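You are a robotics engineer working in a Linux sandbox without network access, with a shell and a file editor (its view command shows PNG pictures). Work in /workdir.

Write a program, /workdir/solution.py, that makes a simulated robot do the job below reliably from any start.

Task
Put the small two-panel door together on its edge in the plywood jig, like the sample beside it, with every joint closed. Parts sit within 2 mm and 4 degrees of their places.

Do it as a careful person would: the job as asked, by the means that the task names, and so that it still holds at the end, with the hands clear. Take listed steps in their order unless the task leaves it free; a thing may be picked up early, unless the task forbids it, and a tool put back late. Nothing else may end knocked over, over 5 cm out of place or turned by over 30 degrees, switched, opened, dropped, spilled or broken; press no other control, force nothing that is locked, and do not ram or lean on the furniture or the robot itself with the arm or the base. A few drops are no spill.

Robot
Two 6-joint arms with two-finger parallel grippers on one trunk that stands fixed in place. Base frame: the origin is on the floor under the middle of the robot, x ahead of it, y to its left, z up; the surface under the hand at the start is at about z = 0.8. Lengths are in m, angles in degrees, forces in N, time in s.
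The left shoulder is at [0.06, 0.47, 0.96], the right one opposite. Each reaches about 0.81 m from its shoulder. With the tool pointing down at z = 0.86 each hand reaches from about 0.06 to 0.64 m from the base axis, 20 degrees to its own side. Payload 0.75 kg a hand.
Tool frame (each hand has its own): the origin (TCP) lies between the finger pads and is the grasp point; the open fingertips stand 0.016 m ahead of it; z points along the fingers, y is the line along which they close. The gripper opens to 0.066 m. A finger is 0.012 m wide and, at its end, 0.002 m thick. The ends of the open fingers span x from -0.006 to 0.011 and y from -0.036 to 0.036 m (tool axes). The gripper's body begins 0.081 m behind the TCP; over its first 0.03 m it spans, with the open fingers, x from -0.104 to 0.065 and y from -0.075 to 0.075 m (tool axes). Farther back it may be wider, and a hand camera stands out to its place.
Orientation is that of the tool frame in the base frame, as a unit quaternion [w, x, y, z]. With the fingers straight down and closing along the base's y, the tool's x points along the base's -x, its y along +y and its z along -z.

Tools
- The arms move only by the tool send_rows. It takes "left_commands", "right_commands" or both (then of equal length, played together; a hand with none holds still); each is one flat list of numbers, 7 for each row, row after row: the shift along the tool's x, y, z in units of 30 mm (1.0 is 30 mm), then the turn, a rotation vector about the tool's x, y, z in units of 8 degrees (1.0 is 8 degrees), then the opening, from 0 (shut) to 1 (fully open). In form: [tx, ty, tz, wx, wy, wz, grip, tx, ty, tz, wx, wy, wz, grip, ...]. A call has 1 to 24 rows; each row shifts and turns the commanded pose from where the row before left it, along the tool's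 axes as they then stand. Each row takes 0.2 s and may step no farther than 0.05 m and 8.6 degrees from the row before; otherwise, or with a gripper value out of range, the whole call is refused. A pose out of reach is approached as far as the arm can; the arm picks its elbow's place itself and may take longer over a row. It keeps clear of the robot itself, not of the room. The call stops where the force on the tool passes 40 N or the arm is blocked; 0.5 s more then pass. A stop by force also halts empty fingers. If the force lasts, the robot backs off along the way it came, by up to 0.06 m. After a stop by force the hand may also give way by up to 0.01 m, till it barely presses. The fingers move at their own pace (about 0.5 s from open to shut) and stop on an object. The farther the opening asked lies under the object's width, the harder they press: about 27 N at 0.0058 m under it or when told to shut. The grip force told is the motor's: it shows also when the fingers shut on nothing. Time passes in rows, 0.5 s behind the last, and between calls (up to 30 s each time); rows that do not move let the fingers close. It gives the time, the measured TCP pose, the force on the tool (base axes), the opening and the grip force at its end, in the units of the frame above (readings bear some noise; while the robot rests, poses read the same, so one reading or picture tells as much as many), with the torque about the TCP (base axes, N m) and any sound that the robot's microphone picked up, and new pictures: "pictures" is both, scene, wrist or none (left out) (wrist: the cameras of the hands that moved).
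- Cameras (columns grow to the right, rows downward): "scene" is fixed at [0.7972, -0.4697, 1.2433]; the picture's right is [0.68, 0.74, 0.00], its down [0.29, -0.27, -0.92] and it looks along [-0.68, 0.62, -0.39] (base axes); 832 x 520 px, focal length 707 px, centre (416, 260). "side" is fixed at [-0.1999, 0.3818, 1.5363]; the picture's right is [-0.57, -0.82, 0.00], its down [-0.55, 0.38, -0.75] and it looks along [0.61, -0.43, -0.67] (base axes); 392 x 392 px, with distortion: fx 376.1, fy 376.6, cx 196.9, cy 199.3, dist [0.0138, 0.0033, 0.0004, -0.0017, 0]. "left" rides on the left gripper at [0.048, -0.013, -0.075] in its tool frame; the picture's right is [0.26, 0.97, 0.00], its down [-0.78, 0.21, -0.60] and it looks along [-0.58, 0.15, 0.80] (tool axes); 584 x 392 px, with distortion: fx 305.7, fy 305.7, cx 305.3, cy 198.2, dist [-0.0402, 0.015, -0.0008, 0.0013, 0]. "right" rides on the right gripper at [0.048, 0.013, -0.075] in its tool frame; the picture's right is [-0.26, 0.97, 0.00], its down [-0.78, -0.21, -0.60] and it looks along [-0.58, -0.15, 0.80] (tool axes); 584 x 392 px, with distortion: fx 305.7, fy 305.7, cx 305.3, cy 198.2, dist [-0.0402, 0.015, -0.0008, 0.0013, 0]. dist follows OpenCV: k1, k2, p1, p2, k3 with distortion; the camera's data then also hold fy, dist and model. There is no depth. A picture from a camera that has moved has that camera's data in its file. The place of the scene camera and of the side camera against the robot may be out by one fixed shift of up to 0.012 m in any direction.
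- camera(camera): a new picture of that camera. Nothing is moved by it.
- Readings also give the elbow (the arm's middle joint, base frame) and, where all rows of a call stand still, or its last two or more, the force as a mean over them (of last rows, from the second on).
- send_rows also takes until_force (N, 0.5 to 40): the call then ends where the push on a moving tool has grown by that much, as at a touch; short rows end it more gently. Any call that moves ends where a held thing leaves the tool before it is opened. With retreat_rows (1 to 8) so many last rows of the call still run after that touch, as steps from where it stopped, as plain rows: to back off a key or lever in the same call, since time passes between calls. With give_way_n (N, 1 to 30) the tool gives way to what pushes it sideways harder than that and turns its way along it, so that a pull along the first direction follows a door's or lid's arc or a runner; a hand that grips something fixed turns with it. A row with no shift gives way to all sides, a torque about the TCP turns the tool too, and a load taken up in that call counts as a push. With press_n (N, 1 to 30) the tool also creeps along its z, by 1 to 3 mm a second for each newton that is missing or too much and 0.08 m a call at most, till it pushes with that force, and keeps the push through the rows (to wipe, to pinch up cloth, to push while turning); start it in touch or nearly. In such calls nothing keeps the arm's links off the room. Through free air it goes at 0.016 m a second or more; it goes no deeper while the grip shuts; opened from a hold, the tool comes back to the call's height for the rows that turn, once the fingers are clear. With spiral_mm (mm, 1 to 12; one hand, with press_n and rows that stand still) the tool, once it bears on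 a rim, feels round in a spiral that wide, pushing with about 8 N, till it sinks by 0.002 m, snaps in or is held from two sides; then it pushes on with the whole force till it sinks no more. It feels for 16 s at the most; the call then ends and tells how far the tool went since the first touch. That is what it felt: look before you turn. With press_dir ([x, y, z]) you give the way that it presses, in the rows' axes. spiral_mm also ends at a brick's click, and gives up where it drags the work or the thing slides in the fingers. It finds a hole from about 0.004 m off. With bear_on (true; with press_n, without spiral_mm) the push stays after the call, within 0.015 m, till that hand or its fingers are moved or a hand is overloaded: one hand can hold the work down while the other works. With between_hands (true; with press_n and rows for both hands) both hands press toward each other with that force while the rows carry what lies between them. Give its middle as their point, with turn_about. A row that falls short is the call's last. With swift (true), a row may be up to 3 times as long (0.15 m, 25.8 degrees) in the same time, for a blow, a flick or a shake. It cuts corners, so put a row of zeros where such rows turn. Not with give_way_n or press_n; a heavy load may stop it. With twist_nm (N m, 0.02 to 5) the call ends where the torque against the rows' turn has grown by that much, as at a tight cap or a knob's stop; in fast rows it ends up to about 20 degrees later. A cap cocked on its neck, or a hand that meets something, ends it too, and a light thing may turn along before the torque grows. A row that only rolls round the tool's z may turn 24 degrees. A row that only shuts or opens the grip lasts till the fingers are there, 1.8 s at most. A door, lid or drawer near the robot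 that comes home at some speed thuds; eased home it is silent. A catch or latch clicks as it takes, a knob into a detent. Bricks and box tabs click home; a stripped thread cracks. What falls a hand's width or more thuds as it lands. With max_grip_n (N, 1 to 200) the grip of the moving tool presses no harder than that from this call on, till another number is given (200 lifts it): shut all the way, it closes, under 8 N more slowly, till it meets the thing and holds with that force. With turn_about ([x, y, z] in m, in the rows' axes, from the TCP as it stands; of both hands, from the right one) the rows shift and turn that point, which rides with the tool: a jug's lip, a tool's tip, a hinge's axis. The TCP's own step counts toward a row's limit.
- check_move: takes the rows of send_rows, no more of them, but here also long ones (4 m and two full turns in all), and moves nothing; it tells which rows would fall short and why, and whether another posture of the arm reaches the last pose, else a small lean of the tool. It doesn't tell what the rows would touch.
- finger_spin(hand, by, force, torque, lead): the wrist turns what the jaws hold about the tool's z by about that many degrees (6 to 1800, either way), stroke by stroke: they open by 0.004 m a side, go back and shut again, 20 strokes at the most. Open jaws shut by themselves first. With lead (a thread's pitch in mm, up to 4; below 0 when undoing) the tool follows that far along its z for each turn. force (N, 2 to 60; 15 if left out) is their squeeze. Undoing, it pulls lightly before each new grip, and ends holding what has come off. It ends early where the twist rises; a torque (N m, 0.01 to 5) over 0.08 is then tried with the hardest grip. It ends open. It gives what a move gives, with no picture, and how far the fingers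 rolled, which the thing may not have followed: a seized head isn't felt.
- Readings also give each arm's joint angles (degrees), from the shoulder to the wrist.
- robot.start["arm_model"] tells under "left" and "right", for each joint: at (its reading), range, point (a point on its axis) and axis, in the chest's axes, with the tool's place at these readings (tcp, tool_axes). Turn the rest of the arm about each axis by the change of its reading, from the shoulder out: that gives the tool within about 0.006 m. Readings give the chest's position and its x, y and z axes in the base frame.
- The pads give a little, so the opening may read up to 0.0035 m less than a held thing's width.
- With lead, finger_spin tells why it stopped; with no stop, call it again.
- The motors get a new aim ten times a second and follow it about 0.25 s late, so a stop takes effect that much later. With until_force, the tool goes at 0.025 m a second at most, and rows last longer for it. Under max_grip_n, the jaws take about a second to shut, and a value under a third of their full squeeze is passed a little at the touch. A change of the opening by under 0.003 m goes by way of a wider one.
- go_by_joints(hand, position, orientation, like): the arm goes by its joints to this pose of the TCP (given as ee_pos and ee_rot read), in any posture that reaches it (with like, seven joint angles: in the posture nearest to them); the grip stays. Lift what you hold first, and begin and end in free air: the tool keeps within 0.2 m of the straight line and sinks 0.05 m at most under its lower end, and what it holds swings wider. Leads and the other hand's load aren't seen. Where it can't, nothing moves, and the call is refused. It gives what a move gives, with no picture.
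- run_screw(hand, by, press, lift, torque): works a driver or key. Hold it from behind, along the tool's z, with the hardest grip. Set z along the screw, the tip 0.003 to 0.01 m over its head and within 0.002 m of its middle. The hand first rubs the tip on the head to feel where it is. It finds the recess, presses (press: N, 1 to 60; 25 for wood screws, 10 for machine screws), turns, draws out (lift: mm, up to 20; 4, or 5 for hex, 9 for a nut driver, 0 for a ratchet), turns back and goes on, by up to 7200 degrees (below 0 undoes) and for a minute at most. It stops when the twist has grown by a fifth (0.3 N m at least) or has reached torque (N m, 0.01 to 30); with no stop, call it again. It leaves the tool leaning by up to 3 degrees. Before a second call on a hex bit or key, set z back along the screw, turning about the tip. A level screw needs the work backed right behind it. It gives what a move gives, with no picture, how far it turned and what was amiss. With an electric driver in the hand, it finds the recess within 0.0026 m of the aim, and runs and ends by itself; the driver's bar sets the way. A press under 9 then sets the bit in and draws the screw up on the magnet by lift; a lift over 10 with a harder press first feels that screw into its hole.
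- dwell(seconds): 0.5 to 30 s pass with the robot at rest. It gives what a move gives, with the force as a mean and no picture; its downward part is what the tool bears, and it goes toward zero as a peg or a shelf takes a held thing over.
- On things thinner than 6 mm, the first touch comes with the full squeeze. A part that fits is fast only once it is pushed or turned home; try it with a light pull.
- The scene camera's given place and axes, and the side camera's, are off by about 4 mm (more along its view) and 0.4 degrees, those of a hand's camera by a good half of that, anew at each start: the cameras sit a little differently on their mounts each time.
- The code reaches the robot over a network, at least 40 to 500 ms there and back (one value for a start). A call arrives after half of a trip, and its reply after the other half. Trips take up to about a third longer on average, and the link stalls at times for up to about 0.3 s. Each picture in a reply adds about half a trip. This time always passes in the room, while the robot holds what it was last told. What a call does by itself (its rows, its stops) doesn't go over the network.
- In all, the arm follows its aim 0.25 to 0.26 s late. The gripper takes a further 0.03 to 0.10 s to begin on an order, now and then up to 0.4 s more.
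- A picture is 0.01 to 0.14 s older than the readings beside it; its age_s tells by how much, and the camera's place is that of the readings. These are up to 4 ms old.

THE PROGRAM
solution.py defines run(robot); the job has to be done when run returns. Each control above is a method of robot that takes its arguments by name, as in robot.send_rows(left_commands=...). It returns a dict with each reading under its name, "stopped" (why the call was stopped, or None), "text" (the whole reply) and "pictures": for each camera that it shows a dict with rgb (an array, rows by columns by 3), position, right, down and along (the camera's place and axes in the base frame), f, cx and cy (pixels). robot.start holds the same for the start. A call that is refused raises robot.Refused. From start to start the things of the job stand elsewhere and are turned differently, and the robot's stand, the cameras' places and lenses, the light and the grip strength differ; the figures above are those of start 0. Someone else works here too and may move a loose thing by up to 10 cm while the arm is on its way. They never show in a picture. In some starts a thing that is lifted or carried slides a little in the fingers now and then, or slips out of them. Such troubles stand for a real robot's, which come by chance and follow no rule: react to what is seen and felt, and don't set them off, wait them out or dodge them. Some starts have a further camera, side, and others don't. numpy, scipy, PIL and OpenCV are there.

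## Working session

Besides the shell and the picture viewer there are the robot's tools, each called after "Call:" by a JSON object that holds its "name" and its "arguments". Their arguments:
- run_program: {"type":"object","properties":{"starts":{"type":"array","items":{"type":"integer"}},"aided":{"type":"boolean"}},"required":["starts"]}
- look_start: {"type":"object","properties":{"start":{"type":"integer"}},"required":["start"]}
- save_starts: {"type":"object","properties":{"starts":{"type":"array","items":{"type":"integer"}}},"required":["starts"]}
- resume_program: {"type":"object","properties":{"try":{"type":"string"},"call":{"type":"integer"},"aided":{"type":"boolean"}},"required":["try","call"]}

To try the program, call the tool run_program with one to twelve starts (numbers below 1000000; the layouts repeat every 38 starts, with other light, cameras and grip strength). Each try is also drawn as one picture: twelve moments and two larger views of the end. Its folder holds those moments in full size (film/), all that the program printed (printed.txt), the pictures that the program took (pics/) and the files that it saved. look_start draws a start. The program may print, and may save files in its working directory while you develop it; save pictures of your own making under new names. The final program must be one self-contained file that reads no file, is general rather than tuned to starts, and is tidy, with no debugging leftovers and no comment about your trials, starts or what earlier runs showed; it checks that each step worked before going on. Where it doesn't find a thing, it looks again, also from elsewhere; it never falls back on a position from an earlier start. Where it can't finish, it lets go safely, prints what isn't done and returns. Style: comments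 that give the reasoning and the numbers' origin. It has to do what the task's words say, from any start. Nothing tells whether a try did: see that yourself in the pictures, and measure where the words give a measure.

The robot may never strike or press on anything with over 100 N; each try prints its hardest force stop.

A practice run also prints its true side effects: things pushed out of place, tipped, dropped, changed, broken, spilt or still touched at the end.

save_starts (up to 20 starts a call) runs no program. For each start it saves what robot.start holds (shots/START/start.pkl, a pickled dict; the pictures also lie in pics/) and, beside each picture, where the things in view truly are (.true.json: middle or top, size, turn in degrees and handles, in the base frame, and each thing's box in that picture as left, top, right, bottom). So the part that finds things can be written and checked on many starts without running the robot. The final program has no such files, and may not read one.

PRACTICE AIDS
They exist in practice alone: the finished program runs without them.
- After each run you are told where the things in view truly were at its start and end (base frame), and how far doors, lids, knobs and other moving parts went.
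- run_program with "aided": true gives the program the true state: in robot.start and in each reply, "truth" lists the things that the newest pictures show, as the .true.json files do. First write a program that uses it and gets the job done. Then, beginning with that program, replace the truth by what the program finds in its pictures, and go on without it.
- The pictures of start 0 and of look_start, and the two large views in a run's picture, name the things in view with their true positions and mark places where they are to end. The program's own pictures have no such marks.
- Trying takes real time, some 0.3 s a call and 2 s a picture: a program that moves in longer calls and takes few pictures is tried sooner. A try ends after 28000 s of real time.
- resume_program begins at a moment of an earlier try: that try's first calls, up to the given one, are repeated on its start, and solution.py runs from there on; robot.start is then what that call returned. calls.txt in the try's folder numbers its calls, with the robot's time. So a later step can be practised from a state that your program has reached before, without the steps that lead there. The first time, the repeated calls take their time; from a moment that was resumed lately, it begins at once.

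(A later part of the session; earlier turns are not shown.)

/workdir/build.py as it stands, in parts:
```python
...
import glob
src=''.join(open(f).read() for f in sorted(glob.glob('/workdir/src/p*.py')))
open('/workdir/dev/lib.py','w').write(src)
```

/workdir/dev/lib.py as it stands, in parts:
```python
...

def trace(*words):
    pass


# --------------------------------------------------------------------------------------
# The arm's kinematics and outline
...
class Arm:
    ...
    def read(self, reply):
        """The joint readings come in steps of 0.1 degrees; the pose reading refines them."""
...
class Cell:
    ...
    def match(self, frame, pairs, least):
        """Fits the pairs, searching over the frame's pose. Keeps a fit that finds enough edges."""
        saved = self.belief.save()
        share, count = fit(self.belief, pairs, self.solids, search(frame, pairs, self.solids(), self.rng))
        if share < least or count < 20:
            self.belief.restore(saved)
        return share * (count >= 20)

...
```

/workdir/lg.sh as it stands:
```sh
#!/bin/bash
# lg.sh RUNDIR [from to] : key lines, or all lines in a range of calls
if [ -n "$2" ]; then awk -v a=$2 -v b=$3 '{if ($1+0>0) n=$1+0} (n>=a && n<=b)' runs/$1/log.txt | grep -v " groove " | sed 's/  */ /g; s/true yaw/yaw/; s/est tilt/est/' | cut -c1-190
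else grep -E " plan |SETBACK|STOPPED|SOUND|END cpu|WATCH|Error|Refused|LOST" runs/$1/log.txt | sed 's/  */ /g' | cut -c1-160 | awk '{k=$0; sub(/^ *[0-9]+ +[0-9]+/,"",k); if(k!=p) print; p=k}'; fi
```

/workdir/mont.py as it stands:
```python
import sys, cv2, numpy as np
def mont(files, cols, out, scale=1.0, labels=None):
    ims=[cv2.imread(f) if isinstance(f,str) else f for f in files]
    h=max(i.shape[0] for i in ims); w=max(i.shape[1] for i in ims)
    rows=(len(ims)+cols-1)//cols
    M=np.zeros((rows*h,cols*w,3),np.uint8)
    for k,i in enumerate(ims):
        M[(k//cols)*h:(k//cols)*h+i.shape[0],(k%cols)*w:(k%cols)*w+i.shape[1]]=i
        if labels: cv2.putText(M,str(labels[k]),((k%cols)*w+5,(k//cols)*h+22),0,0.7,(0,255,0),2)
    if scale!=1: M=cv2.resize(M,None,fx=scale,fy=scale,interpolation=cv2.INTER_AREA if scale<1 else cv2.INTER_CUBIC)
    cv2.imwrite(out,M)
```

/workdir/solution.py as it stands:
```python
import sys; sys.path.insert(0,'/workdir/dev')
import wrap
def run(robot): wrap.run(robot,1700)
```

```bash
cd /workdir; cat src/pa_job.py dev/wrap.py
```

```text
# --------------------------------------------------------------------------------------
# The job
# --------------------------------------------------------------------------------------

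# A part's place in a fixture's axes. Parts go in by stages. `levels` are the heights over the
# place at which the part meets an opening, with tips `span` to either side of its middle.
# A part that is caught somewhere stands 7 mm proud or more; within `slack` it is home.
Seat = collections.namedtuple("Seat", "name stage kind turn fixture place levels span slack")
*SEATS, FAR_SLOT, NEAR_SLOT = [
    Seat(*head, tuple(np.multiply(place, MM)), tuple(np.multiply(levels, MM)), span * MM, slack * MM)
    for *head, place, levels, span, slack in (
        ("bottom stile", 0, STILE, 0, 0, (0, 0, 29.5), (15.6,), 125, 2.5),
        ("cross rail", 1, CROSS_RAIL, 0, 0, (0, 0, 97), (19,), 9, 3),
        ("left rail", 1, END_RAIL, 3, 0, (112.5, 0, 97), (19,), 9, 3),
        ("right rail", 1, END_RAIL, 0, 0, (-112.5, 0, 97), (19,), 9, 3),
        ("left panel", 2, PANEL, 0, 0, (56, 0, 96.5), (127, 108), 45, 4.5),
        ("right panel", 2, PANEL, 0, 0, (-56, 0, 96.5), (127, 108), 45, 4.5),
        ("top stile", 3, STILE, 1, 0, (0, 0, 164.5), (19,), 112, 2),
        ("racked panel", 0, PANEL, 0, 1, (0, -28, 61.5), (31.8, 19.5), 45, 9),
        ("racked panel", 0, PANEL, 0, 1, (0, 28, 61.5), (31.8, 19.5), 45, 9))]
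LIFT = 45 * MM
# What a handover costs in the units of the grasp costs.
HANDOVER = 3.0


def nearest_turn(part, T):
    """Of the turns that leave the part the same, the one that brings the pose T nearest to it."""
    return min(SYMMETRIES.get(part.kind, HALF_TURNS), key=lambda turn: np.linalg.norm(step_to(T @ turn, part.T)[3:]))


def misfit(part, T):
    return step_to(T @ nearest_turn(part, T), part.T)


class Job:
    def __init__(self, robot):
        self.cell, self.seated, self.redone = Cell(robot), {}, collections.Counter()
        self.unsure, self.inspected = True, False
        # How many more times the part in hand is taken to its seat before it is put away.
        self.chances = 0

    # ---- What lies where

    def begin(self):
        cell = self.cell
        set_up(cell)
        kinds = [("stile", STILE_BLANK)] * 2 + [("rail", RAIL_BLANK)] * 3
        cell.lost = [Thing(cell.belief, name, blank, np.eye(4), spread(0, 0)) for name, blank in kinds]
        # The panels are looked for in the two slots of their rack first.
        for slot in (FAR_SLOT, NEAR_SLOT):
            cell.parts.append(Thing(cell.belief, "panel", PANEL, np.eye(4), spread(0, 0)))
            self.assume_in(cell.parts[-1], slot, np.eye(4))

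    def take_stock(self, plan):
        """Looks things over: checks the known parts, searches for the others, reviews the seats."""
        cell = self.cell
        views = survey(cell, plan)
        for part in list(cell.parts):
            if not cell.still_there(part, views):
                cell.lose(part)
        find_parts(cell, views)
        if cell.lost:
            views += survey(cell, outskirts(cell))
            find_parts(cell, views)
        for part in cell.parts:
            weigh_grooves(cell, part, views)
        sort_parts(cell)
        self.seated = {seat: part for seat, part in self.seated.items()
                       if part in cell.parts and part.snug and self.is_begun(part, seat)}
        # Nothing is built on a missing bottom stile, and the top one goes on last.
        if SEATS[0] not in self.seated:
            self.seated = {}
        elif len(self.seated) < len(SEATS) or not self.will_do(self.seated[SEATS[-1]], SEATS[-1]):
            self.seated.pop(SEATS[-1], None)
        trace("stock", cell.parts, cell.lost, [seat.name for seat in self.seated])

    def place_of(self, seat):
        """The seat's pose; the door stands where the bottom stile has come to lie in the jig."""
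        base = self.cell.fixtures[seat.fixture].T
        if seat.stage and SEATS[0] in self.seated:
            base = nudge(base, misfit(self.seated[SEATS[0]], self.place_of(SEATS[0])) * [1, 1, 0, 0, 0, 1])
        return base @ pose(p=seat.place) @ HALF_TURNS[seat.turn]

    def assume_in(self, part, seat, turn):
        """Takes the part to stand in the seat, give or take its play, until pictures say more."""
        fixture = self.cell.fixtures[seat.fixture]
        part.put(inverse(fixture.T) @ self.place_of(seat) @ turn, spread(0.5, 0.4), fixture)
        part.attach(None)
        part.snug = True

    def is_begun(self, part, seat):
        """Whether the part stands in the seat, if proud or leaning as far as the jig lets it."""
        step = np.abs(misfit(part, self.place_of(seat)))
        return part.kind is seat.kind and step[:2].max() < 4 * MM + 0.13 * seat.place[2] \
            and step[2] < 10 * MM and step[3:].max() < 10 * DEG

    def is_home(self, part, seat):
        step = misfit(part, self.place_of(seat))
        proud = step[2] + abs(step[3:] @ self.place_of(seat)[:3, 1]) * seat.span
        return proud < seat.slack and np.abs(step[:2]).max() < 3.5 * MM and np.abs(step[3:]).max() < 4 * DEG

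    def will_do(self, part, seat):
        """A part that still isn't home after two more goes is left so."""
        return self.is_home(part, seat) or (self.redone[seat] >= 2 and self.is_begun(part, seat))

    def open_seats(self):
        empty = [seat for seat in SEATS if seat not in self.seated]
        return [seat for seat in empty if seat.stage == empty[0].stage]

    def loose_parts(self):
        return [part for part in self.cell.parts if part not in self.seated.values()]

    def in_the_way(self, part, T, rise, margin):
        """The loose parts that the part would come near on its way up from the pose T."""
        swept = [(part.shape.bulk, moved(T, height * EZ)) for height in np.arange(5 * MM, rise, 8 * MM)]
        return [other for other in self.loose_parts() if other is not part
                and distance(apply(other.T, other.shape.skin), swept).min() < margin]

    # ---- Choosing what to do

    def lift_for(self, part):
        """Enough to get the part out of whatever it stands in."""
        x, y, _ = np.abs(apply(inverse(self.cell.fixtures[0].T), part.T[None, :3, 3])[0])
        return 135 * MM if part.shape is PANEL and x < 0.13 and y < 0.02 else LIFT

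    def taking_costs(self, arm, part, lenient):
        choice = grasps(part.kind)
        return choice.costs + reach_cost(self.cell, arm, part, part.T @ choice.poses, choice.widths,
                                         self.lift_for(part), lenient)

    def placing_costs(self, arm, part, seat, choice, lenient=0):
        """For each of the part's like poses in the seat, and each grasp."""
        return np.array([reach_cost(self.cell, arm, part, self.place_of(seat) @ turn @ choice.poses,
                                    choice.widths, seat.levels[0] + 16 * MM, lenient)
                         for turn in SYMMETRIES[part.kind]])

    def onward(self, arm, part, seats):
        """Grasps for the arm to take the part over with: such as place it, else such as pass it back."""
        choice = grasps(part.kind)
        placing = np.min([self.placing_costs(arm, part, seat, choice).min(0) for seat in seats], 0)
        return Grasps(*map(np.concatenate, zip(some(choice, choice.costs + placing, 200, self.cell.rng),
                                               some(choice, choice.costs + 8, 100, self.cell.rng))))

    def best_start(self, part, seat, lenient):
        """The cheapest way to pick the part up for the seat: its cost, the arm and the grasp."""
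        choice, best = grasps(part.kind), (np.inf, None, None, None)
        taking = {arm: self.taking_costs(arm, part, lenient) for arm in self.cell.arms}
        for arm, cost in taking.items():
            # Chance keeps a grasp that has failed from being tried over and over.
            cost = cost + self.placing_costs(arm, part, seat, choice).min(0) + self.cell.rng.uniform(0, 0.2, len(cost))
            if cost.min() < best[0]:
                best = cost.min(), arm, choice.poses[cost.argmin()], choice.widths[cost.argmin()]
        for arm, cost in taking.items():
            if cost.min() + HANDOVER + 0.5 < best[0]:
                onward = self.onward(arm.mate, part, [seat])
                for G, width, first in zip(*some(choice, cost, 14, self.cell.rng)):
                    total = first + HANDOVER + min(20, (onward.costs + apart_cost(G, width, onward)).min())
                    if total < best[0]:
                        best = total, arm, G, width
        return best

    def advance(self, seats):
        """Takes up a part for one of these seats, or one that is in the way."""
        cell, loose = self.cell, self.loose_parts()
        pairs = [(seat, part) for seat, part in itertools.product(seats, loose) if part.kind is seat.kind]
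        if not pairs:
            raise Setback(f"no {seats[0].name} is to be found")
        for seat, part in pairs:
            if self.is_begun(part, seat):
                return self.settle(part, seat)
        for lenient in (0, 2):
            options = []
            for seat, part in pairs:
                blocking = self.in_the_way(part, part.T, LIFT, -MM) \
                    + self.in_the_way(part, self.place_of(seat), seat.levels[0] + 30 * MM, 3 * MM)
                parts, cell.parts = cell.parts, [other for other in cell.parts if other not in blocking]
                cost, *start = self.best_start(part, seat, lenient)
                cell.parts = parts
                options.append((cost + 4 * len(blocking), seat, part, start, blocking))
            cost, seat, part, (arm, G, width), blocking = min(options, key=lambda option: option[0])
            if np.isfinite(cost):
                break
        else:
            # No hand gets at it; the part that lies nearest may be what hinders it.
            blocking = sorted((other for other in loose if other is not part and not other.snug),
                              key=lambda other: distance(apply(other.T, other.shape.skin), [part.solid], 1).min())[:1]
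        trace("plan", seat.name, part, cost, arm and arm.side, blocking)
        if blocking:
            return self.take_away(max(blocking, key=lambda other: other.T[2, 3]))
        if arm is None:
            raise Setback(f"no hand gets at the {part.name}")
        self.chances = 2
        return pick_up(cell, arm, part, G, width, self.lift_for(part))

    def plain_grasps(self, part, count):
        """The best few ways to take hold of the part, wherever it is to go: cost, arm, grasp, width."""
        for lenient in (0, 2):
            starts = [(cost, arm, G, width) for arm in self.cell.arms for G, width, cost in zip(*some(
                grasps(part.kind), self.taking_costs(arm, part, lenient), count, self.cell.rng))]
            if starts:
                return sorted(starts, key=lambda start: start[0])
        raise Setback(f"no hand gets at the {part.name}")

    # ---- Doing it

    def take_away(self, part):
        """Picks up a part that is in the way, if possible so that it can be put down as it is held."""
        _, arm, G, width = min(self.plain_grasps(part, 5), key=lambda start: start[0] + min(
            10, resting_place(self.cell, start[1], part, *start[2:])[0]))
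        self.chances = 0
        pick_up(self.cell, arm, part, G, width, self.lift_for(part))

    def put_away(self, arm):
        """Lays the load on the bench. A panel goes back into its rack: flat, no hand could take it."""
        cell, part = self.cell, arm.load
        if part.shape is PANEL:
            return self.deliver(arm, [slot for slot in (FAR_SLOT, NEAR_SLOT) if not any(
                self.is_begun(other, slot) for other in cell.parts if other is not part)])
        for _ in range(3):
            cost, *place = resting_place(cell, arm, part, inverse(part.local), arm.width)
            if np.isfinite(cost):
                return put_down(cell, arm, *place)
            hand_over(cell, arm, some(grasps(part.kind), grasps(part.kind).costs, 200, cell.rng))
            arm = arm.mate
        raise Setback(f"no place is found for the {part.name}")

    def identify(self, arm):
        """Makes sure which part the load is, and which way round."""
        part = arm.load
        for _ in range(4):
            if part.shape is not part.kind:
                show_side(self.cell, arm, (1, -1)[(np.abs(part.grooves) + self.cell.rng.random(2)).argmin()])
                sort_parts(self.cell)

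    def deliver(self, arm, seats):
        """Puts the load into one of these seats, by way of the other hand if need be."""
        part = arm.load
        for _ in range(4):
            held = Grasps(inverse(part.local)[None], np.array([arm.width]), None)
            costs = np.array([self.placing_costs(arm, part, seat, held, lenient=2)[:, 0] for seat in seats])
            trace("deliver", arm.side, [seat.name for seat in seats], costs.ravel())
            if np.isfinite(costs.min()):
                seat, turn = np.unravel_index(costs.argmin(), costs.shape)
                return self.insert(arm, seats[seat], SYMMETRIES[part.kind][turn], begun=False)
            hand_over(self.cell, arm, self.onward(arm.mate, part, seats))
            arm = arm.mate
        raise Setback(f"no hand can bring the {part.name} to its place")

    def settle(self, part, seat):
        """Takes hold of a part that stands in its seat but isn't home, and eases it home."""
        trace("plan", "settle", seat.name, part)
        if self.will_do(part, seat):
            self.seated[seat], part.snug = part, True
            return
        self.redone[seat] += 1
        _, arm, G, width = self.plain_grasps(part, 1)[0]
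        self.cell.park(arm.mate)
        close_on(self.cell, arm, part, G, width)
        self.chances = 1
        self.insert(arm, seat, nearest_turn(part, self.place_of(seat)), begun=True)

    def insert(self, arm, seat, turn, begun):
        cell, part = self.cell, arm.load
        neighbours = [other for below, other in self.seated.items() if below.stage == min(seat.stage - 1, 1)]
        insertion = Insertion(cell, arm, seat, lambda: self.place_of(seat) @ turn, neighbours)
        insertion.run(begun)
        let_go(arm)
        self.assume_in(part, seat, turn)
        if not cell.still_there(part, cell.look(*insertion.lookers)):
            raise Setback(f"the {seat.name} has not stayed in its place")
        if seat in SEATS and self.will_do(part, seat):
            self.seated[seat] = part
        trace("placed", seat.name, part, seat in self.seated)

    def next_step(self):
        """Does whatever is due; gives False when nothing is."""
        cell = self.cell
        holder = next((arm for arm in cell.arms if arm.load), None)
        if holder:
            self.chances -= 1
            sort_parts(cell)
            if self.chances >= 0:
                self.identify(holder)
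            seats = [seat for seat in self.open_seats() if seat.kind is holder.load.kind]
            if seats and self.chances >= 0:
                self.deliver(holder, seats)
            else:
                self.put_away(holder)
        elif self.unsure:
            self.take_stock(whole_bench(cell))
            self.unsure = False
        elif self.open_seats():
            self.inspected = False
            self.advance(self.open_seats())
        elif not self.inspected:
            self.take_stock(round_the_door(cell))
            self.inspected = True
        else:
            return False
        return True

    def work(self):
        """A clean job takes 16 steps; a dozen setbacks mean that it will not get done."""
        setbacks = 0
        for _ in range(80):
            try:
                if not self.next_step():
                    return
            except Setback as setback:
                print(f"Setback: {setback}.")
                trace("SETBACK", setback)
                withdraw(self.cell)
                self.unsure, setbacks = True, setbacks + 1
                if setbacks > 12:
                    return

    def finish(self):
        """Leaves the hands empty and clear, and says what is not done."""
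        cell = self.cell
        for arm in cell.arms * 2:
            try:
                if arm.load:
                    self.put_away(arm)
            except Setback:
                withdraw(cell)
        for arm in cell.arms:
            with contextlib.suppress(Setback):
                if arm.load:
                    lower_and_let_go(arm)
                cell.park(arm)
        missing = [seat.name for seat in SEATS if seat not in self.seated or not self.is_home(self.seated[seat], seat)]
        print(f"Not done; not in place: {', '.join(missing)}." if missing else "The door is together.")


def run(robot):
    job = Job(robot)
    try:
        job.begin()
    except Setback as setback:
        print(f"Nothing is done: {setback}.")
        return
    job.work()
    job.finish()
"""Runs the job with logging, overlays, a record of replies and a watchdog."""
import os; os.environ['OPENBLAS_NUM_THREADS']='1'
import shutil, traceback
from dev import *
S=dict(job=None,robot=None,n=0,draw=True)
def fmt(w):
    if isinstance(w,Thing): return '%s#%d'%(w.name,w.span.start//6)
    if isinstance(w,list): return '['+' '.join(fmt(x) for x in w)+']'
    return '%.2f'%w if isinstance(w,float) else str(w)
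def in_jig(T): return inverse(S['job'].cell.fixtures[0].T)@T
NAMES={'stile':('door stile',),'rail':('end rail','cross rail'),'panel':('raised panel',)}
def where(part):
    T=in_jig(part.T); r=S['robot']; out='at %s rv %s'%(T[:3,3]*1000,Rotation.from_matrix(T[:3,:3]).as_rotvec()/DEG)
    ts=[t for t in (r.last.get('truth') or []) if t['name'] in NAMES[part.name]]
    if ts and S.get('jig') is not None:
        P=[(inverse(S['jig'])@tpose(t)) for t in ts]; k=np.argmin([np.linalg.norm(p[:3,3]-T[:3,3]) for p in P])
        out+=' ERR %s true yaw %s tilt %s est tilt %.1f'%((T[:3,3]-P[k][:3,3])*1000,ts[k]['yaw'],ts[k]['tilt'],np.degrees(np.arccos(np.clip(T[2,2],-1,1))))
    return out
def groove_truth(part,side):
    ts=[t for t in (S['robot'].last.get('truth') or []) if t['name'] in NAMES[part.name]]
    if not ts or S.get('jig') is None: return ''
    T=S['jig']@in_jig(part.T); t=min(ts,key=lambda t:np.linalg.norm(T[:3,3]-t['centre']))
    return 'TRUE %s yaw %s tilt %s axis %s'%(t['name'],t['yaw'],t['tilt'],side*T[:3,2 if part.name=='stile' else 0])
def tr(*a):
    r=S['robot']; extra=''
    if a[0]=='track': a=(a[0],a[1],'/'.join('%.2f'%v for v in a[2]),'' if a[3] else 'LOST','col',float(a[4]))
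    if a[0]=='candidate' and a[2]<.55: return
    if a[0]=='groove': extra=groove_truth(a[1],a[2])
    if a[0] in('track','placed'): extra=where([w for w in a if isinstance(w,Thing)][0])
    if a[0]=='stock': extra=''.join('\n      %s %s %s %s'%(fmt(p),[k for k,v in vars(lib).items() if v is p.kind][0]+'?'*(p.kind is not p.shape),getattr(p,'grooves',''),where(p)) for p in a[1])
    log('%3d %5.0f'%(r.n,r.last.get('t',0)),*map(fmt,a),extra)
class Recorder:
    def __init__(s,robot):
        s.robot,s.start,s.Refused,s.n,s.last=robot,robot.start,robot.Refused,0,robot.start; s.keep('start',{},robot.start)
    def keep(s,name,kw,o):
        if S.get('replay'): return
        o=dict(o,pictures={k:{a:b for a,b in p.items() if a!='rgb'} for k,p in (o.get('pictures') or {}).items()})
        pickle.dump((name,kw,o),open('rec.pkl','ab'))
    def __getattr__(s,name):
        def f(**kw):
            o=getattr(s.robot,name)(**kw); s.n+=1; s.keep(name,kw,o); s.last=dict(o,t=o.get('t',s.last.get('t',0)),truth=o.get('truth') or (None if o.get('pictures') else s.last.get('truth')))
            if o.get('stopped'): tr('STOPPED',o['stopped'],o['text'][:300].replace('\n',' | '))
            elif 'thud' in o['text'] or 'sound' in o['text']: tr('SOUND',[l for l in o['text'].split('\n') if 'thud' in l or 'sound' in l])
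            return o
        return f
def hook():
    lib.trace=tr
    _v=Cell.view
    def view(s,name,picture):
        v=_v(s,name,picture); v.rgb=picture['rgb']; v.name=name; v.n=S['robot'].n; return v
    Cell.view=view
    _t=Cell.track
    def track(s,part,views,*a,**k):
        o=_t(s,part,views,*a,**k)
        if S['draw'] and len(views)<4:
            os.makedirs('ov',exist_ok=True)
            for v in views: cv2.imwrite('ov/%03d_%s.jpg'%(v.n,v.name),draw(v,v.rgb,s.fixtures+s.parts,2,hidden=False),[cv2.IMWRITE_JPEG_QUALITY,85])
        return o
    Cell.track=track
    _i=Job.__init__
    def init(s,robot): S['job']=s; _i(s,robot)
    Job.__init__=init
def run(robot,limit=1500):
    if not S.get('replay'): watchdog(limit); shutil.copy('/workdir/dev/lib.py','lib_used.py')
    S['robot']=robot=Recorder(robot); hook(); t0=time.process_time()
    tj=[t for t in robot.start.get('truth') or [] if t['name']=='sample door']
    if tj: S['jig']=pose(rot(90*DEG*EZ),(tj[0]['centre'][0]-.045,tj[0]['centre'][1]-.3,.8))
    try: lib.run(robot)
    except Exception: log(traceback.format_exc()); raise
    finally: tr('END cpu',time.process_time()-t0)
```

```bash
cd /workdir; cat > finalize.py <<'EOF'
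"""finalize.py [out] -> the self-contained program: src without its trace lines"""
import glob,re,sys,ast
src=''.join(open(f).read() for f in sorted(glob.glob('/workdir/src/p*.py')))
src=src.replace('\n\ndef trace(*words):\n    pass\n','')
src=''.join(l for l in src.splitlines(True) if not re.match(r'\s*trace\(',l))
assert 'trace' not in src
tree=ast.parse(src)
# unused names
names=[n.id for n in ast.walk(tree) if isinstance(n,ast.Name) and isinstance(n.ctx,ast.Load)]+[n.attr for n in ast.walk(tree) if isinstance(n,ast.Attribute) and isinstance(n.ctx,ast.Load)]
for n in ast.walk(tree):
    if isinstance(n,(ast.FunctionDef,ast.ClassDef)) and n.name not in names and not n.name.startswith('__') and n.name!='run': print('unused def',n.name)
    if isinstance(n,ast.Name) and isinstance(n.ctx,ast.Store) and n.id not in names and n.id!='_': print('unused name',n.id,n.lineno)
    if isinstance(n,ast.Attribute) and isinstance(n.ctx,ast.Store) and n.attr not in names: print('unused attr',n.attr,n.lineno)
    if isinstance(n,ast.FunctionDef):
        loads={m.id for m in ast.walk(n) if isinstance(m,ast.Name) and isinstance(m.ctx,ast.Load)}
        for m in ast.walk(n):
            if isinstance(m,ast.Name) and isinstance(m.ctx,ast.Store) and m.id not in loads and m.id!='_': print('unused local',n.name,m.id)
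        for a in n.args.args:
            if a.arg not in loads and a.arg!='self': print('unused arg',n.name,a.arg)
print(len(src.splitlines()),'lines, longest',max(map(len,src.splitlines())))
open(sys.argv[1] if len(sys.argv)>1 else '/workdir/solution.py','w').write(src)
EOF
cp solution.py dev_solution.py; python finalize.py /tmp/final_test.py; cat dev/dev.py; ./lg.sh 019_start49; ./lg.sh 019_start49 112 200
```

```text
unused name TIP 298
2097 lines, longest 127
"""Development helpers: recording, truth, drawing."""
import pickle, numpy as np, cv2, sys, time
np.set_printoptions(linewidth=220,suppress=True,precision=2)
sys.path.insert(0,'/workdir')
from mont import mont
import lib
from lib import *
U=np.array([1e3,1e3,1e3,57.3,57.3,57.3])
def log(*a): print(*a,file=open('log.txt','a'))
import os, threading
def watchdog(seconds):
    def stop(): log('WATCHDOG'); os._exit(3)
    t=threading.Timer(seconds,stop); t.daemon=True; t.start()
class Rec:
    def __init__(s,robot,limit=600): watchdog(limit); s.robot=robot; s.start=robot.start; s.calls=[]; s.Refused=robot.Refused; s.truth=robot.start.get('truth')
    def __getattr__(s,name):
        def f(**kw):
            o=getattr(s.robot,name)(**kw); s.calls.append((name,kw,o)); s.last=o
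            if o.get('truth'): s.truth=o['truth']
            return o
        return f
    def save(s): pickle.dump((s.start,s.calls),open('rec.pkl','wb'))
KIND={'door stile':STILE,'end rail':END_RAIL,'cross rail':CROSS_RAIL,'raised panel':PANEL,'sample door':SAMPLE}
def tpose(t): return pose(rot(t['yaw']*DEG*EZ)@rot(t['tilt']*DEG*EX),t['centre'])
def truth_things(bl,truth):
    x,y,_=[t for t in truth if t['name']=='sample door'][0]['centre']; R=rot(90*DEG*EZ); flat=np.array([2*MM,2*MM,0,0,0,.5*DEG])
    fx=[Thing(bl,'jig',JIG,pose(R,[x-.045,y-.3,.8]),flat*0),Thing(bl,'prack',PANEL_RACK,pose(R,[x-.135,y-.05,.8]),flat),Thing(bl,'rrack',RAIL_RACK,pose(p=[x-.09,y-.535,.8]),flat),Thing(bl,'sample',SAMPLE,pose(R,[x,y,.8]),flat)]
    parts=[Thing(bl,t['name'],KIND[t['name']],tpose(t),spread(1,1)) for t in truth if t['name'] in KIND and t['name']!='sample door']
    return fx,parts
def draw(view,rgb,things,scale=2,solids=None,hidden=True):
    im=rgb[...,::-1].copy()
    if hidden: im[view.hidden,0]=np.minimum(im[view.hidden,0],200)+40
    im=cv2.resize(im,None,fx=scale,fy=scale,interpolation=cv2.INTER_CUBIC); solids=solids or [t.solid for t in things]
    for t in things:
        for p in view.outline(t.shape,t.T,solids,4)[2]: dot(im,p,scale)
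    return im
def dot(im,p,scale,c=(0,255,0),r=6): cv2.circle(im,tuple(np.round(((p+.5)*scale-.5)*8).astype(int)),r,c,-1,cv2.LINE_AA,3)
def seeded(robot,cls=None,views=5):
    """cell with things from the truth, arms calibrated"""
    c=(cls or Cell)(robot); c.fixtures,c.parts=truth_things(c.belief,robot.start['truth']); j=c.fixtures[0].T[:3,3]
    c.furniture.append((np.array([box((102,600),(-231,415),(0,31)),box((120,200),(-785,-245),(0,34)),box((235,600),2000,(0,150))]),pose(p=j)))
    for n in('scene','left','right'):
        v=c.view(n,robot.start['pictures'][n]); log(n,c.match(v.camera,[(v,t) for t in c.fixtures],.65))
    for a in c.arms: c.park(a)
    for a in c.arms:
        seen=[a.q]
        for k in range(views):
            Q=c.viewpoints(a,j+[0,0.05*(1 if a.side=='left' else -1),0.03],0.22,0.35,0.049)
            q=Q[np.argmax(np.linalg.norm(Q[:,None]-np.array(seen),axis=-1).min(1))]; seen.append(q)
            c.travel(a,q,margin=0.045); v=c.look(a)
            log(a.side,len(Q),q/DEG,'err',(a.q-q)/DEG,'bias',a.bias/DEG)
            for p in c.parts: c.track(p,v,spread(0,0))
        c.park(a)
    return c
def tr(robot,thing):
    ts=[t for t in robot.truth if t['name']==thing.name]
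    if not ts: return None
    t=min(ts,key=lambda t:np.linalg.norm(t['centre']-thing.T[:3,3])); return t['centre'],t['yaw'],t['tilt'],t['foot_top_z']
def est(thing):
    T=thing.T; return T[:3,3].round(4).tolist(),round(np.degrees(np.arctan2(T[1,0],T[0,0])),1),round(np.degrees(np.arccos(T[2,2])),1)
 14 57 plan bottom stile stile#34 0.73 left [] 
 31 95 plan cross rail rail#35 0.90 right [] 
 46 145 track stile#34 0.00/0.00/0.00 LOST col 1.00 at [ 0.01 -0.05 29.34] rv [ 0.18 0.05 -0.09] ERR [ 0.01 -0.05 0.34] true yaw 90.0 tilt 0 est tilt 0.2
 58 169 plan right rail rail#37 2.06 right [] 
 75 212 plan left rail rail#36 15.80 left [] 
 97 274 plan left panel panel#39 1.10 left [] 
120 331 plan right panel panel#38 4.94 left [] 
158 434 track rail#36 0.00/0.00/0.00 LOST col 1.00 at [111.84 -1.06 96.85] rv [ -0.31 -179.7 0.14] ERR [-0.16 -1.06 -0.15] true yaw -90.0 tilt 180 est tilt 179.
177 477 track rail#36 0.00/0.00/0.00 LOST col 1.00 at [111.96 -0.84 96.77] rv [ -1.09 -179.44 0.58] ERR [-0.04 -0.84 -0.23] true yaw -90.0 tilt 180 est tilt 179
195 522 track rail#36 0.00/0.00/0.00 LOST col 1.00 at [112.58 -0.15 96.69] rv [ -0.72 -179.93 -0.41] ERR [-0.42 -0.15 -0.31] true yaw -90.0 tilt 179 est tilt 17
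196 529 SETBACK the panel does not go in 
307 826 plan right panel panel#38 4.49 left [] 
346 931 track rail#35 0.66/0.66/0.68 LOST col 1.00 at [-0.88 -1.68 96.81] rv [ 1.74 2.21 179. ] ERR [-0.88 -1.68 -0.19] true yaw 89.0 tilt 180 est tilt 1.8
366 977 track rail#35 0.65/0.67/0.67 LOST col 1.00 at [-0.89 -1.7 96.92] rv [ 2.69 2.74 179.36] ERR [-0.89 -1.7 -0.08] true yaw 89.0 tilt 180 est tilt 2.5
395 1041 SETBACK the panel does not go in 
WATCHDOG
112 316 push panel#39 75.38 [ 0.74 -0.87 76.26 0.34 -0.88 75.78] 0 
113 318 push panel#39 54.02 [ 0.47 -0.83 55.71 0.51 -0.83 55.38] 0 
114 320 push panel#39 33.55 [-0.14 -1.47 34.97 0.26 -1.47 34.42] 0 
115 322 push panel#39 12.70 [ 0.57 -0.8 12.62 0.11 -0.8 12.34] 0 
116 324 push panel#39 -5.00 [ 1.61 -2.26 -0.02 0.9 -2.27 -1.37] 0 
117 325 track rail#35 0.81/0.83/0.85 col 1.00 at [-0.67 -0.4 96.88] rv [ -0.07 -2.34 179.61] ERR [ 0.33 0.6 -0.12] yaw 90.0 tilt 179 est 1.5
117 325 track rail#37 0.97 col 1.00 at [-112.78 -0.54 97.12] rv [179.96 -0.2 -0.45] ERR [0.22 0.46 0.12] yaw 90.0 tilt 0 est 179.7
117 325 track rail#36 0.60/0.76/0.85 col 1.00 at [111.66 -0.84 98.11] rv [ -0.17 179.52 1.17] ERR [-0.34 1.16 1.11] yaw -90.0 tilt 179 est 179.1
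117 325 track panel#39 0.89/0.84/0.78 col 1.00 at [54.47 -1.77 95.19] rv [0.12 0.09 1.72] ERR [-0.53 -0.77 -0.81] yaw -90.0 tilt 1 est 0.1
117 325 see panel#39 [ 2.98 -1. -1.24 0.3 -1.04 -1.37] 0.82 
120 331 track panel#39 0.76/0.93 col 1.00 at [54.07 1.29 96.65] rv [ 1.23 -0.34 -0.49] ERR [-0.93 1.29 0.65] yaw -90.0 tilt 0 est 1.3
120 331 placed left panel panel#39 True at [54.07 1.29 96.65] rv [ 1.23 -0.34 -0.49] ERR [-0.93 1.29 0.65] yaw -90.0 tilt 0 est 1.3
120 331 plan right panel panel#38 4.94 left [] 
124 347 track panel#38 0.73/0.75/0.76 col 0.97 at [250.62 62.26 61.1 ] rv [-0.02 0.24 0.03] ERR [0.62 0.26 0.1 ] yaw -90.0 tilt 0 est 0.2
126 352 grasp panel#38 left [ 0.47 -0.03 0.62] [ 0. 0.25 -0.97] [[12. 0. 30.]] 13.00 
128 356 track panel#38 0.68/0.65/0.83 col 0.96 at [249.61 62.72 105.47] rv [0.49 0.22 1.23] ERR [-0.39 -0.28 0.47] yaw -90.0 tilt 0 est 0.5
128 356 deliver left [right panel] [inf inf inf inf] 
131 367 track panel#38 0.72/0.69/0.61 col 1.00 at [-254.85 215.12 158.45] rv [ 7.79 61.49 15.98] ERR [-0.85 0.12 1.45] yaw -57.0 tilt 62 est 61.8
133 372 grasp panel#38 right [-0.72 0.72 -0.2 ] [-0.24 0.89 -0.38] [[-24. 0. -30.]] 13.00 
139 387 track panel#38 0.73/0.94 col 1.00 at [-254.77 215.18 158.71] rv [ 6.97 62.23 15.52] ERR [-0.77 0.18 0.71] yaw -57.0 tilt 62 est 62.4
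139 387 deliver right [right panel] [ inf 1.74 inf inf] 
143 402 observer 5.26 150 [-196.09 53.57 4.44] 
144 402 track rail#35 0.81/0.73/0.81 col 1.00 at [-0.73 -0.28 96.98] rv [ -0.02 -1.82 179.76] ERR [ 0.27 -0.28 -0.02] yaw 90.0 tilt 180 est 1.2
144 402 track rail#37 0.89 col 1.00 at [-112.91 -0.43 97.22] rv [-179.91 0.2 0.19] ERR [ 0.09 -0.43 0.22] yaw 90.0 tilt 0 est 179.9
144 402 track rail#36 0.78/0.82/0.92 col 1.00 at [111.87 -1. 96.81] rv [ -0.39 -179.68 0.21] ERR [-0.13 -0. -0.19] yaw -90.0 tilt 180 est 179.7
144 402 track panel#38 0.91/0.90/0.89 col 0.95 at [-55.35 0.56 239.56] rv [-179.96 0.72 1.63] ERR [ 0.65 -0.44 0.56] yaw -91.0 tilt 180 est 179.0
144 402 see panel#38 [ -1.03 0.23 143.88 -0.28 0.21 142.25] 0.28 
146 408 peck panel#38 127.00 0.70 0.35 [2.11 1.91] -8.86 
148 411 peck panel#38 108.00 0.70 0.36 [1.96 1.93] -6.46 
149 413 push panel#38 79.54 [-0.01 -1.37 78.9 0.56 -1.37 78.57] 0 
150 416 push panel#38 56.73 [ 0.16 -0.52 56.09 0.35 -0.52 56.04] 0 
151 418 push panel#38 34.06 [ 0.26 -1.12 33.82 0.76 -1.12 33.7 ] 0 
153 422 push panel#38 14.75 [ 1.35 2.06 21.95 1.87 2.05 23.23] 1 
155 428 push panel#38 15.28 [ 0.69 2.85 21.2 0.32 2.85 21.82] 2 
157 433 push panel#38 14.00 [ 0.21 3.02 20.98 0.05 3.02 22.01] 3 
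158 434 track rail#35 0.67/0.75/0.78 col 1.00 at [ 0.44 0.09 96.73] rv [ 0.61 -0.18 177.52] ERR [ 0.44 0.09 -0.27] yaw 90.0 tilt 179 est 0.4
158 434 track rail#37 0.40/0.86 col 0.81 at [-113.93 0.1 97.46] rv [179.19 0.74 0.84] ERR [ 0.07 -0.9 0.46] yaw 90.0 tilt 1 est 179.0
158 434 track rail#36 0.00/0.00/0.00 LOST col 1.00 at [111.84 -1.06 96.85] rv [ -0.31 -179.7 0.14] ERR [-0.16 -1.06 -0.15] yaw -90.0 tilt 180 est 179.7
158 434 track panel#38 0.75/0.76/0.85 col 0.95 at [-55.28 0.47 116.39] rv [179.16 1.03 -2.45] ERR [ 0.72 -0.53 0.39] yaw -90.0 tilt 178 est 178.2
158 434 see panel#38 [ 0.8 -0.24 21.15 -0.19 -0.28 18.68] 0.73 
160 441 track rail#35 0.66/0.78/0.89 col 1.00 at [-0.85 -1.2 97.56] rv [ 0.32 2.09 179.18] ERR [ 0.15 -1.2 0.56] yaw 90.0 tilt 180 est 1.4
160 441 track rail#37 0.77/0.85 col 1.00 at [-113.59 0.03 97.52] rv [179.94 0.48 0.16] ERR [-0.59 0.03 0.52] yaw 90.0 tilt 0 est 179.9
160 441 track rail#36 0.86 col 1.00 at [111.98 -0.81 96.76] rv [ -1.18 -179.43 0.63] ERR [-0.02 -0.81 -0.24] yaw -90.0 tilt 180 est 179.3
160 441 track panel#38 0.86/0.85/0.85 col 0.96 at [-55.29 0.56 231.69] rv [179.14 0.28 -3.3 ] ERR [ 0.71 -0.44 0.69] yaw -90.0 tilt 178 est 177.7
160 441 see panel#38 [ 0.32 -0.78 136.9 0.1 -0.84 133.58] 0.36 
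164 449 peck panel#38 127.00 1.20 0.25 [5.16 5.07] -6.37 
167 455 peck panel#38 108.00 0.90 0.52 [4.05 3.86] -5.04 
168 457 push panel#38 80.96 [-0.64 -0.27 81.08 -0.46 -0.27 81.09] 0 
169 459 push panel#38 59.09 [-0.13 -0.35 58.98 0.09 -0.35 58.93] 0 
170 461 push panel#38 36.96 [ 0.23 -0.63 35.94 0.56 -0.64 35.82] 0 
172 466 push panel#38 14.89 [ 0.94 1.63 22.23 0.98 1.62 23.56] 1 
174 471 push panel#38 15.59 [ 0.57 2.56 21.5 0.3 2.55 22.26] 2 
176 476 push panel#38 15.08 [ 0.04 2.99 21.36 -0.22 2.98 21.96] 3 
177 477 track rail#35 0.72/0.76/0.75 col 0.97 at [-0.18 -1.3 97.21] rv [ 1.86 1.77 179.83] ERR [-0.18 -2.3 0.21] yaw 90.0 tilt 179 est 1.6
177 477 track rail#37 0.59/0.85 col 0.79 at [-113.91 0.04 97.35] rv [179.36 1.17 0.85] ERR [ 0.09 -0.96 0.35] yaw 91.0 tilt 1 est 179.2
177 477 track rail#36 0.00/0.00/0.00 LOST col 1.00 at [111.96 -0.84 96.77] rv [ -1.09 -179.44 0.58] ERR [-0.04 -0.84 -0.23] yaw -90.0 tilt 180 est 179.3
177 477 track panel#38 0.84/0.77/0.84 col 0.94 at [-55.19 0.59 117.12] rv [179.47 0.94 -2.91] ERR [ 0.81 -0.41 1.12] yaw -90.0 tilt 178 est 178.1
177 477 see panel#38 [ 0.29 -0.44 22.11 -0.59 -0.49 19.19] 0.53 
179 485 track rail#35 0.87 col 1.00 at [-0.87 -1.42 97.3 ] rv [ 1.33 1.98 179.87] ERR [ 0.13 -1.42 0.3 ] yaw 90.0 tilt 180 est 1.5
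179 485 track rail#37 0.80/0.83/0.83 col 1.00 at [-113.71 -0.13 97.3 ] rv [179.46 1.06 0.23] ERR [-0.71 -0.13 0.3 ] yaw 90.0 tilt 0 est 179.4
179 485 track rail#36 0.89 col 1.00 at [112.29 -0.5 96.66] rv [ -0.5 -179.61 0.56] ERR [ 0.29 -0.5 -0.34] yaw -90.0 tilt 180 est 179.5
179 485 track panel#38 0.88/0.87/0.88 col 0.97 at [-55.54 -0.51 233.19] rv [179.44 -0.25 -3.7 ] ERR [ 0.46 -0.51 1.19] yaw -90.0 tilt 178 est 177.6
179 485 see panel#38 [ 0.78 -1.29 138.59 1.12 -1.37 134.88] 0.37 
180 490 observer 5.17 150 [-209.38 1.12 29.02] 
181 491 track rail#35 0.90 col 1.00 at [-1.09 -1.56 97.08] rv [ -1.02 -2.27 -179.96] ERR [-0.09 -1.56 0.08] yaw 90.0 tilt 180 est 1.6
181 491 track rail#37 0.87 col 1.00 at [-113.68 -0.34 97.2 ] rv [179.66 0.92 0.3 ] ERR [-0.68 -0.34 0.2 ] yaw 90.0 tilt 0 est 179.6
181 491 track rail#36 0.95 col 1.00 at [112.59 -0.12 96.69] rv [ -0.71 -179.92 -0.38] ERR [ 0.59 -0.12 -0.31] yaw -90.0 tilt 180 est 179.7
181 491 track panel#38 0.90/0.90/0.90 col 0.96 at [-55.78 -0.48 233.3 ] rv [179.68 -0.24 -3.14] ERR [ 0.22 -0.48 1.3 ] yaw -90.0 tilt 178 est 178.0
181 491 see panel#38 [ 0.52 -1.18 138.41 0.84 -1.24 135.26] 0.29 
183 496 peck panel#38 127.00 0.70 0.23 [1.37 0.93] -5.06 
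185 500 peck panel#38 108.00 0.70 0.63 [3.84 3.68] -8.03 
186 502 push panel#38 77.97 [-0.02 0.85 78.41 -0.06 0.85 78.49] 0 
187 504 push panel#38 56.45 [ 0.17 0.53 57.72 0.34 0.53 57.86] 0 
188 506 push panel#38 35.79 [-0.35 -0.17 35.83 -0.23 -0.17 35.81] 0 
190 511 push panel#38 15.67 [ 1.34 2.34 22.98 1.57 2.33 24.28] 1 
192 516 push panel#38 16.58 [ 0.21 2.92 22.22 0.2 2.92 22.94] 2 
194 522 push panel#38 15.31 [ 0.19 3.56 22.02 -0.44 3.55 22.98] 3 
195 522 track rail#35 0.76/0.84 col 1.00 at [-0.47 -1.85 97.03] rv [ -2.91 -2.44 -179.81] ERR [-1.47 -2.85 0.03] yaw 90.0 tilt 179 est 2.4
195 522 track rail#37 0.80/0.82/0.82 col 0.77 at [-113.74 -0.42 97.03] rv [179.53 1.27 0.53] ERR [ 0.26 -0.42 0.03] yaw 91.0 tilt 1 est 179.4
195 522 track rail#36 0.00/0.00/0.00 LOST col 1.00 at [112.58 -0.15 96.69] rv [ -0.72 -179.93 -0.41] ERR [-0.42 -0.15 -0.31] yaw -90.0 tilt 179 est 179.7
195 522 track panel#38 0.72/0.75/0.74 col 0.96 at [-55.13 0.1 118.01] rv [-179.96 -1.38 2.77] ERR [-0.13 0.1 1.01] yaw -90.0 tilt 178 est 178.2
195 522 see panel#38 [ 0.45 -0.31 22.92 -0.84 -0.36 20.15] 0.33 
196 529 SETBACK the panel does not go in 
197 531 deliver right [right panel] [ inf 1.51 inf inf] 
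```

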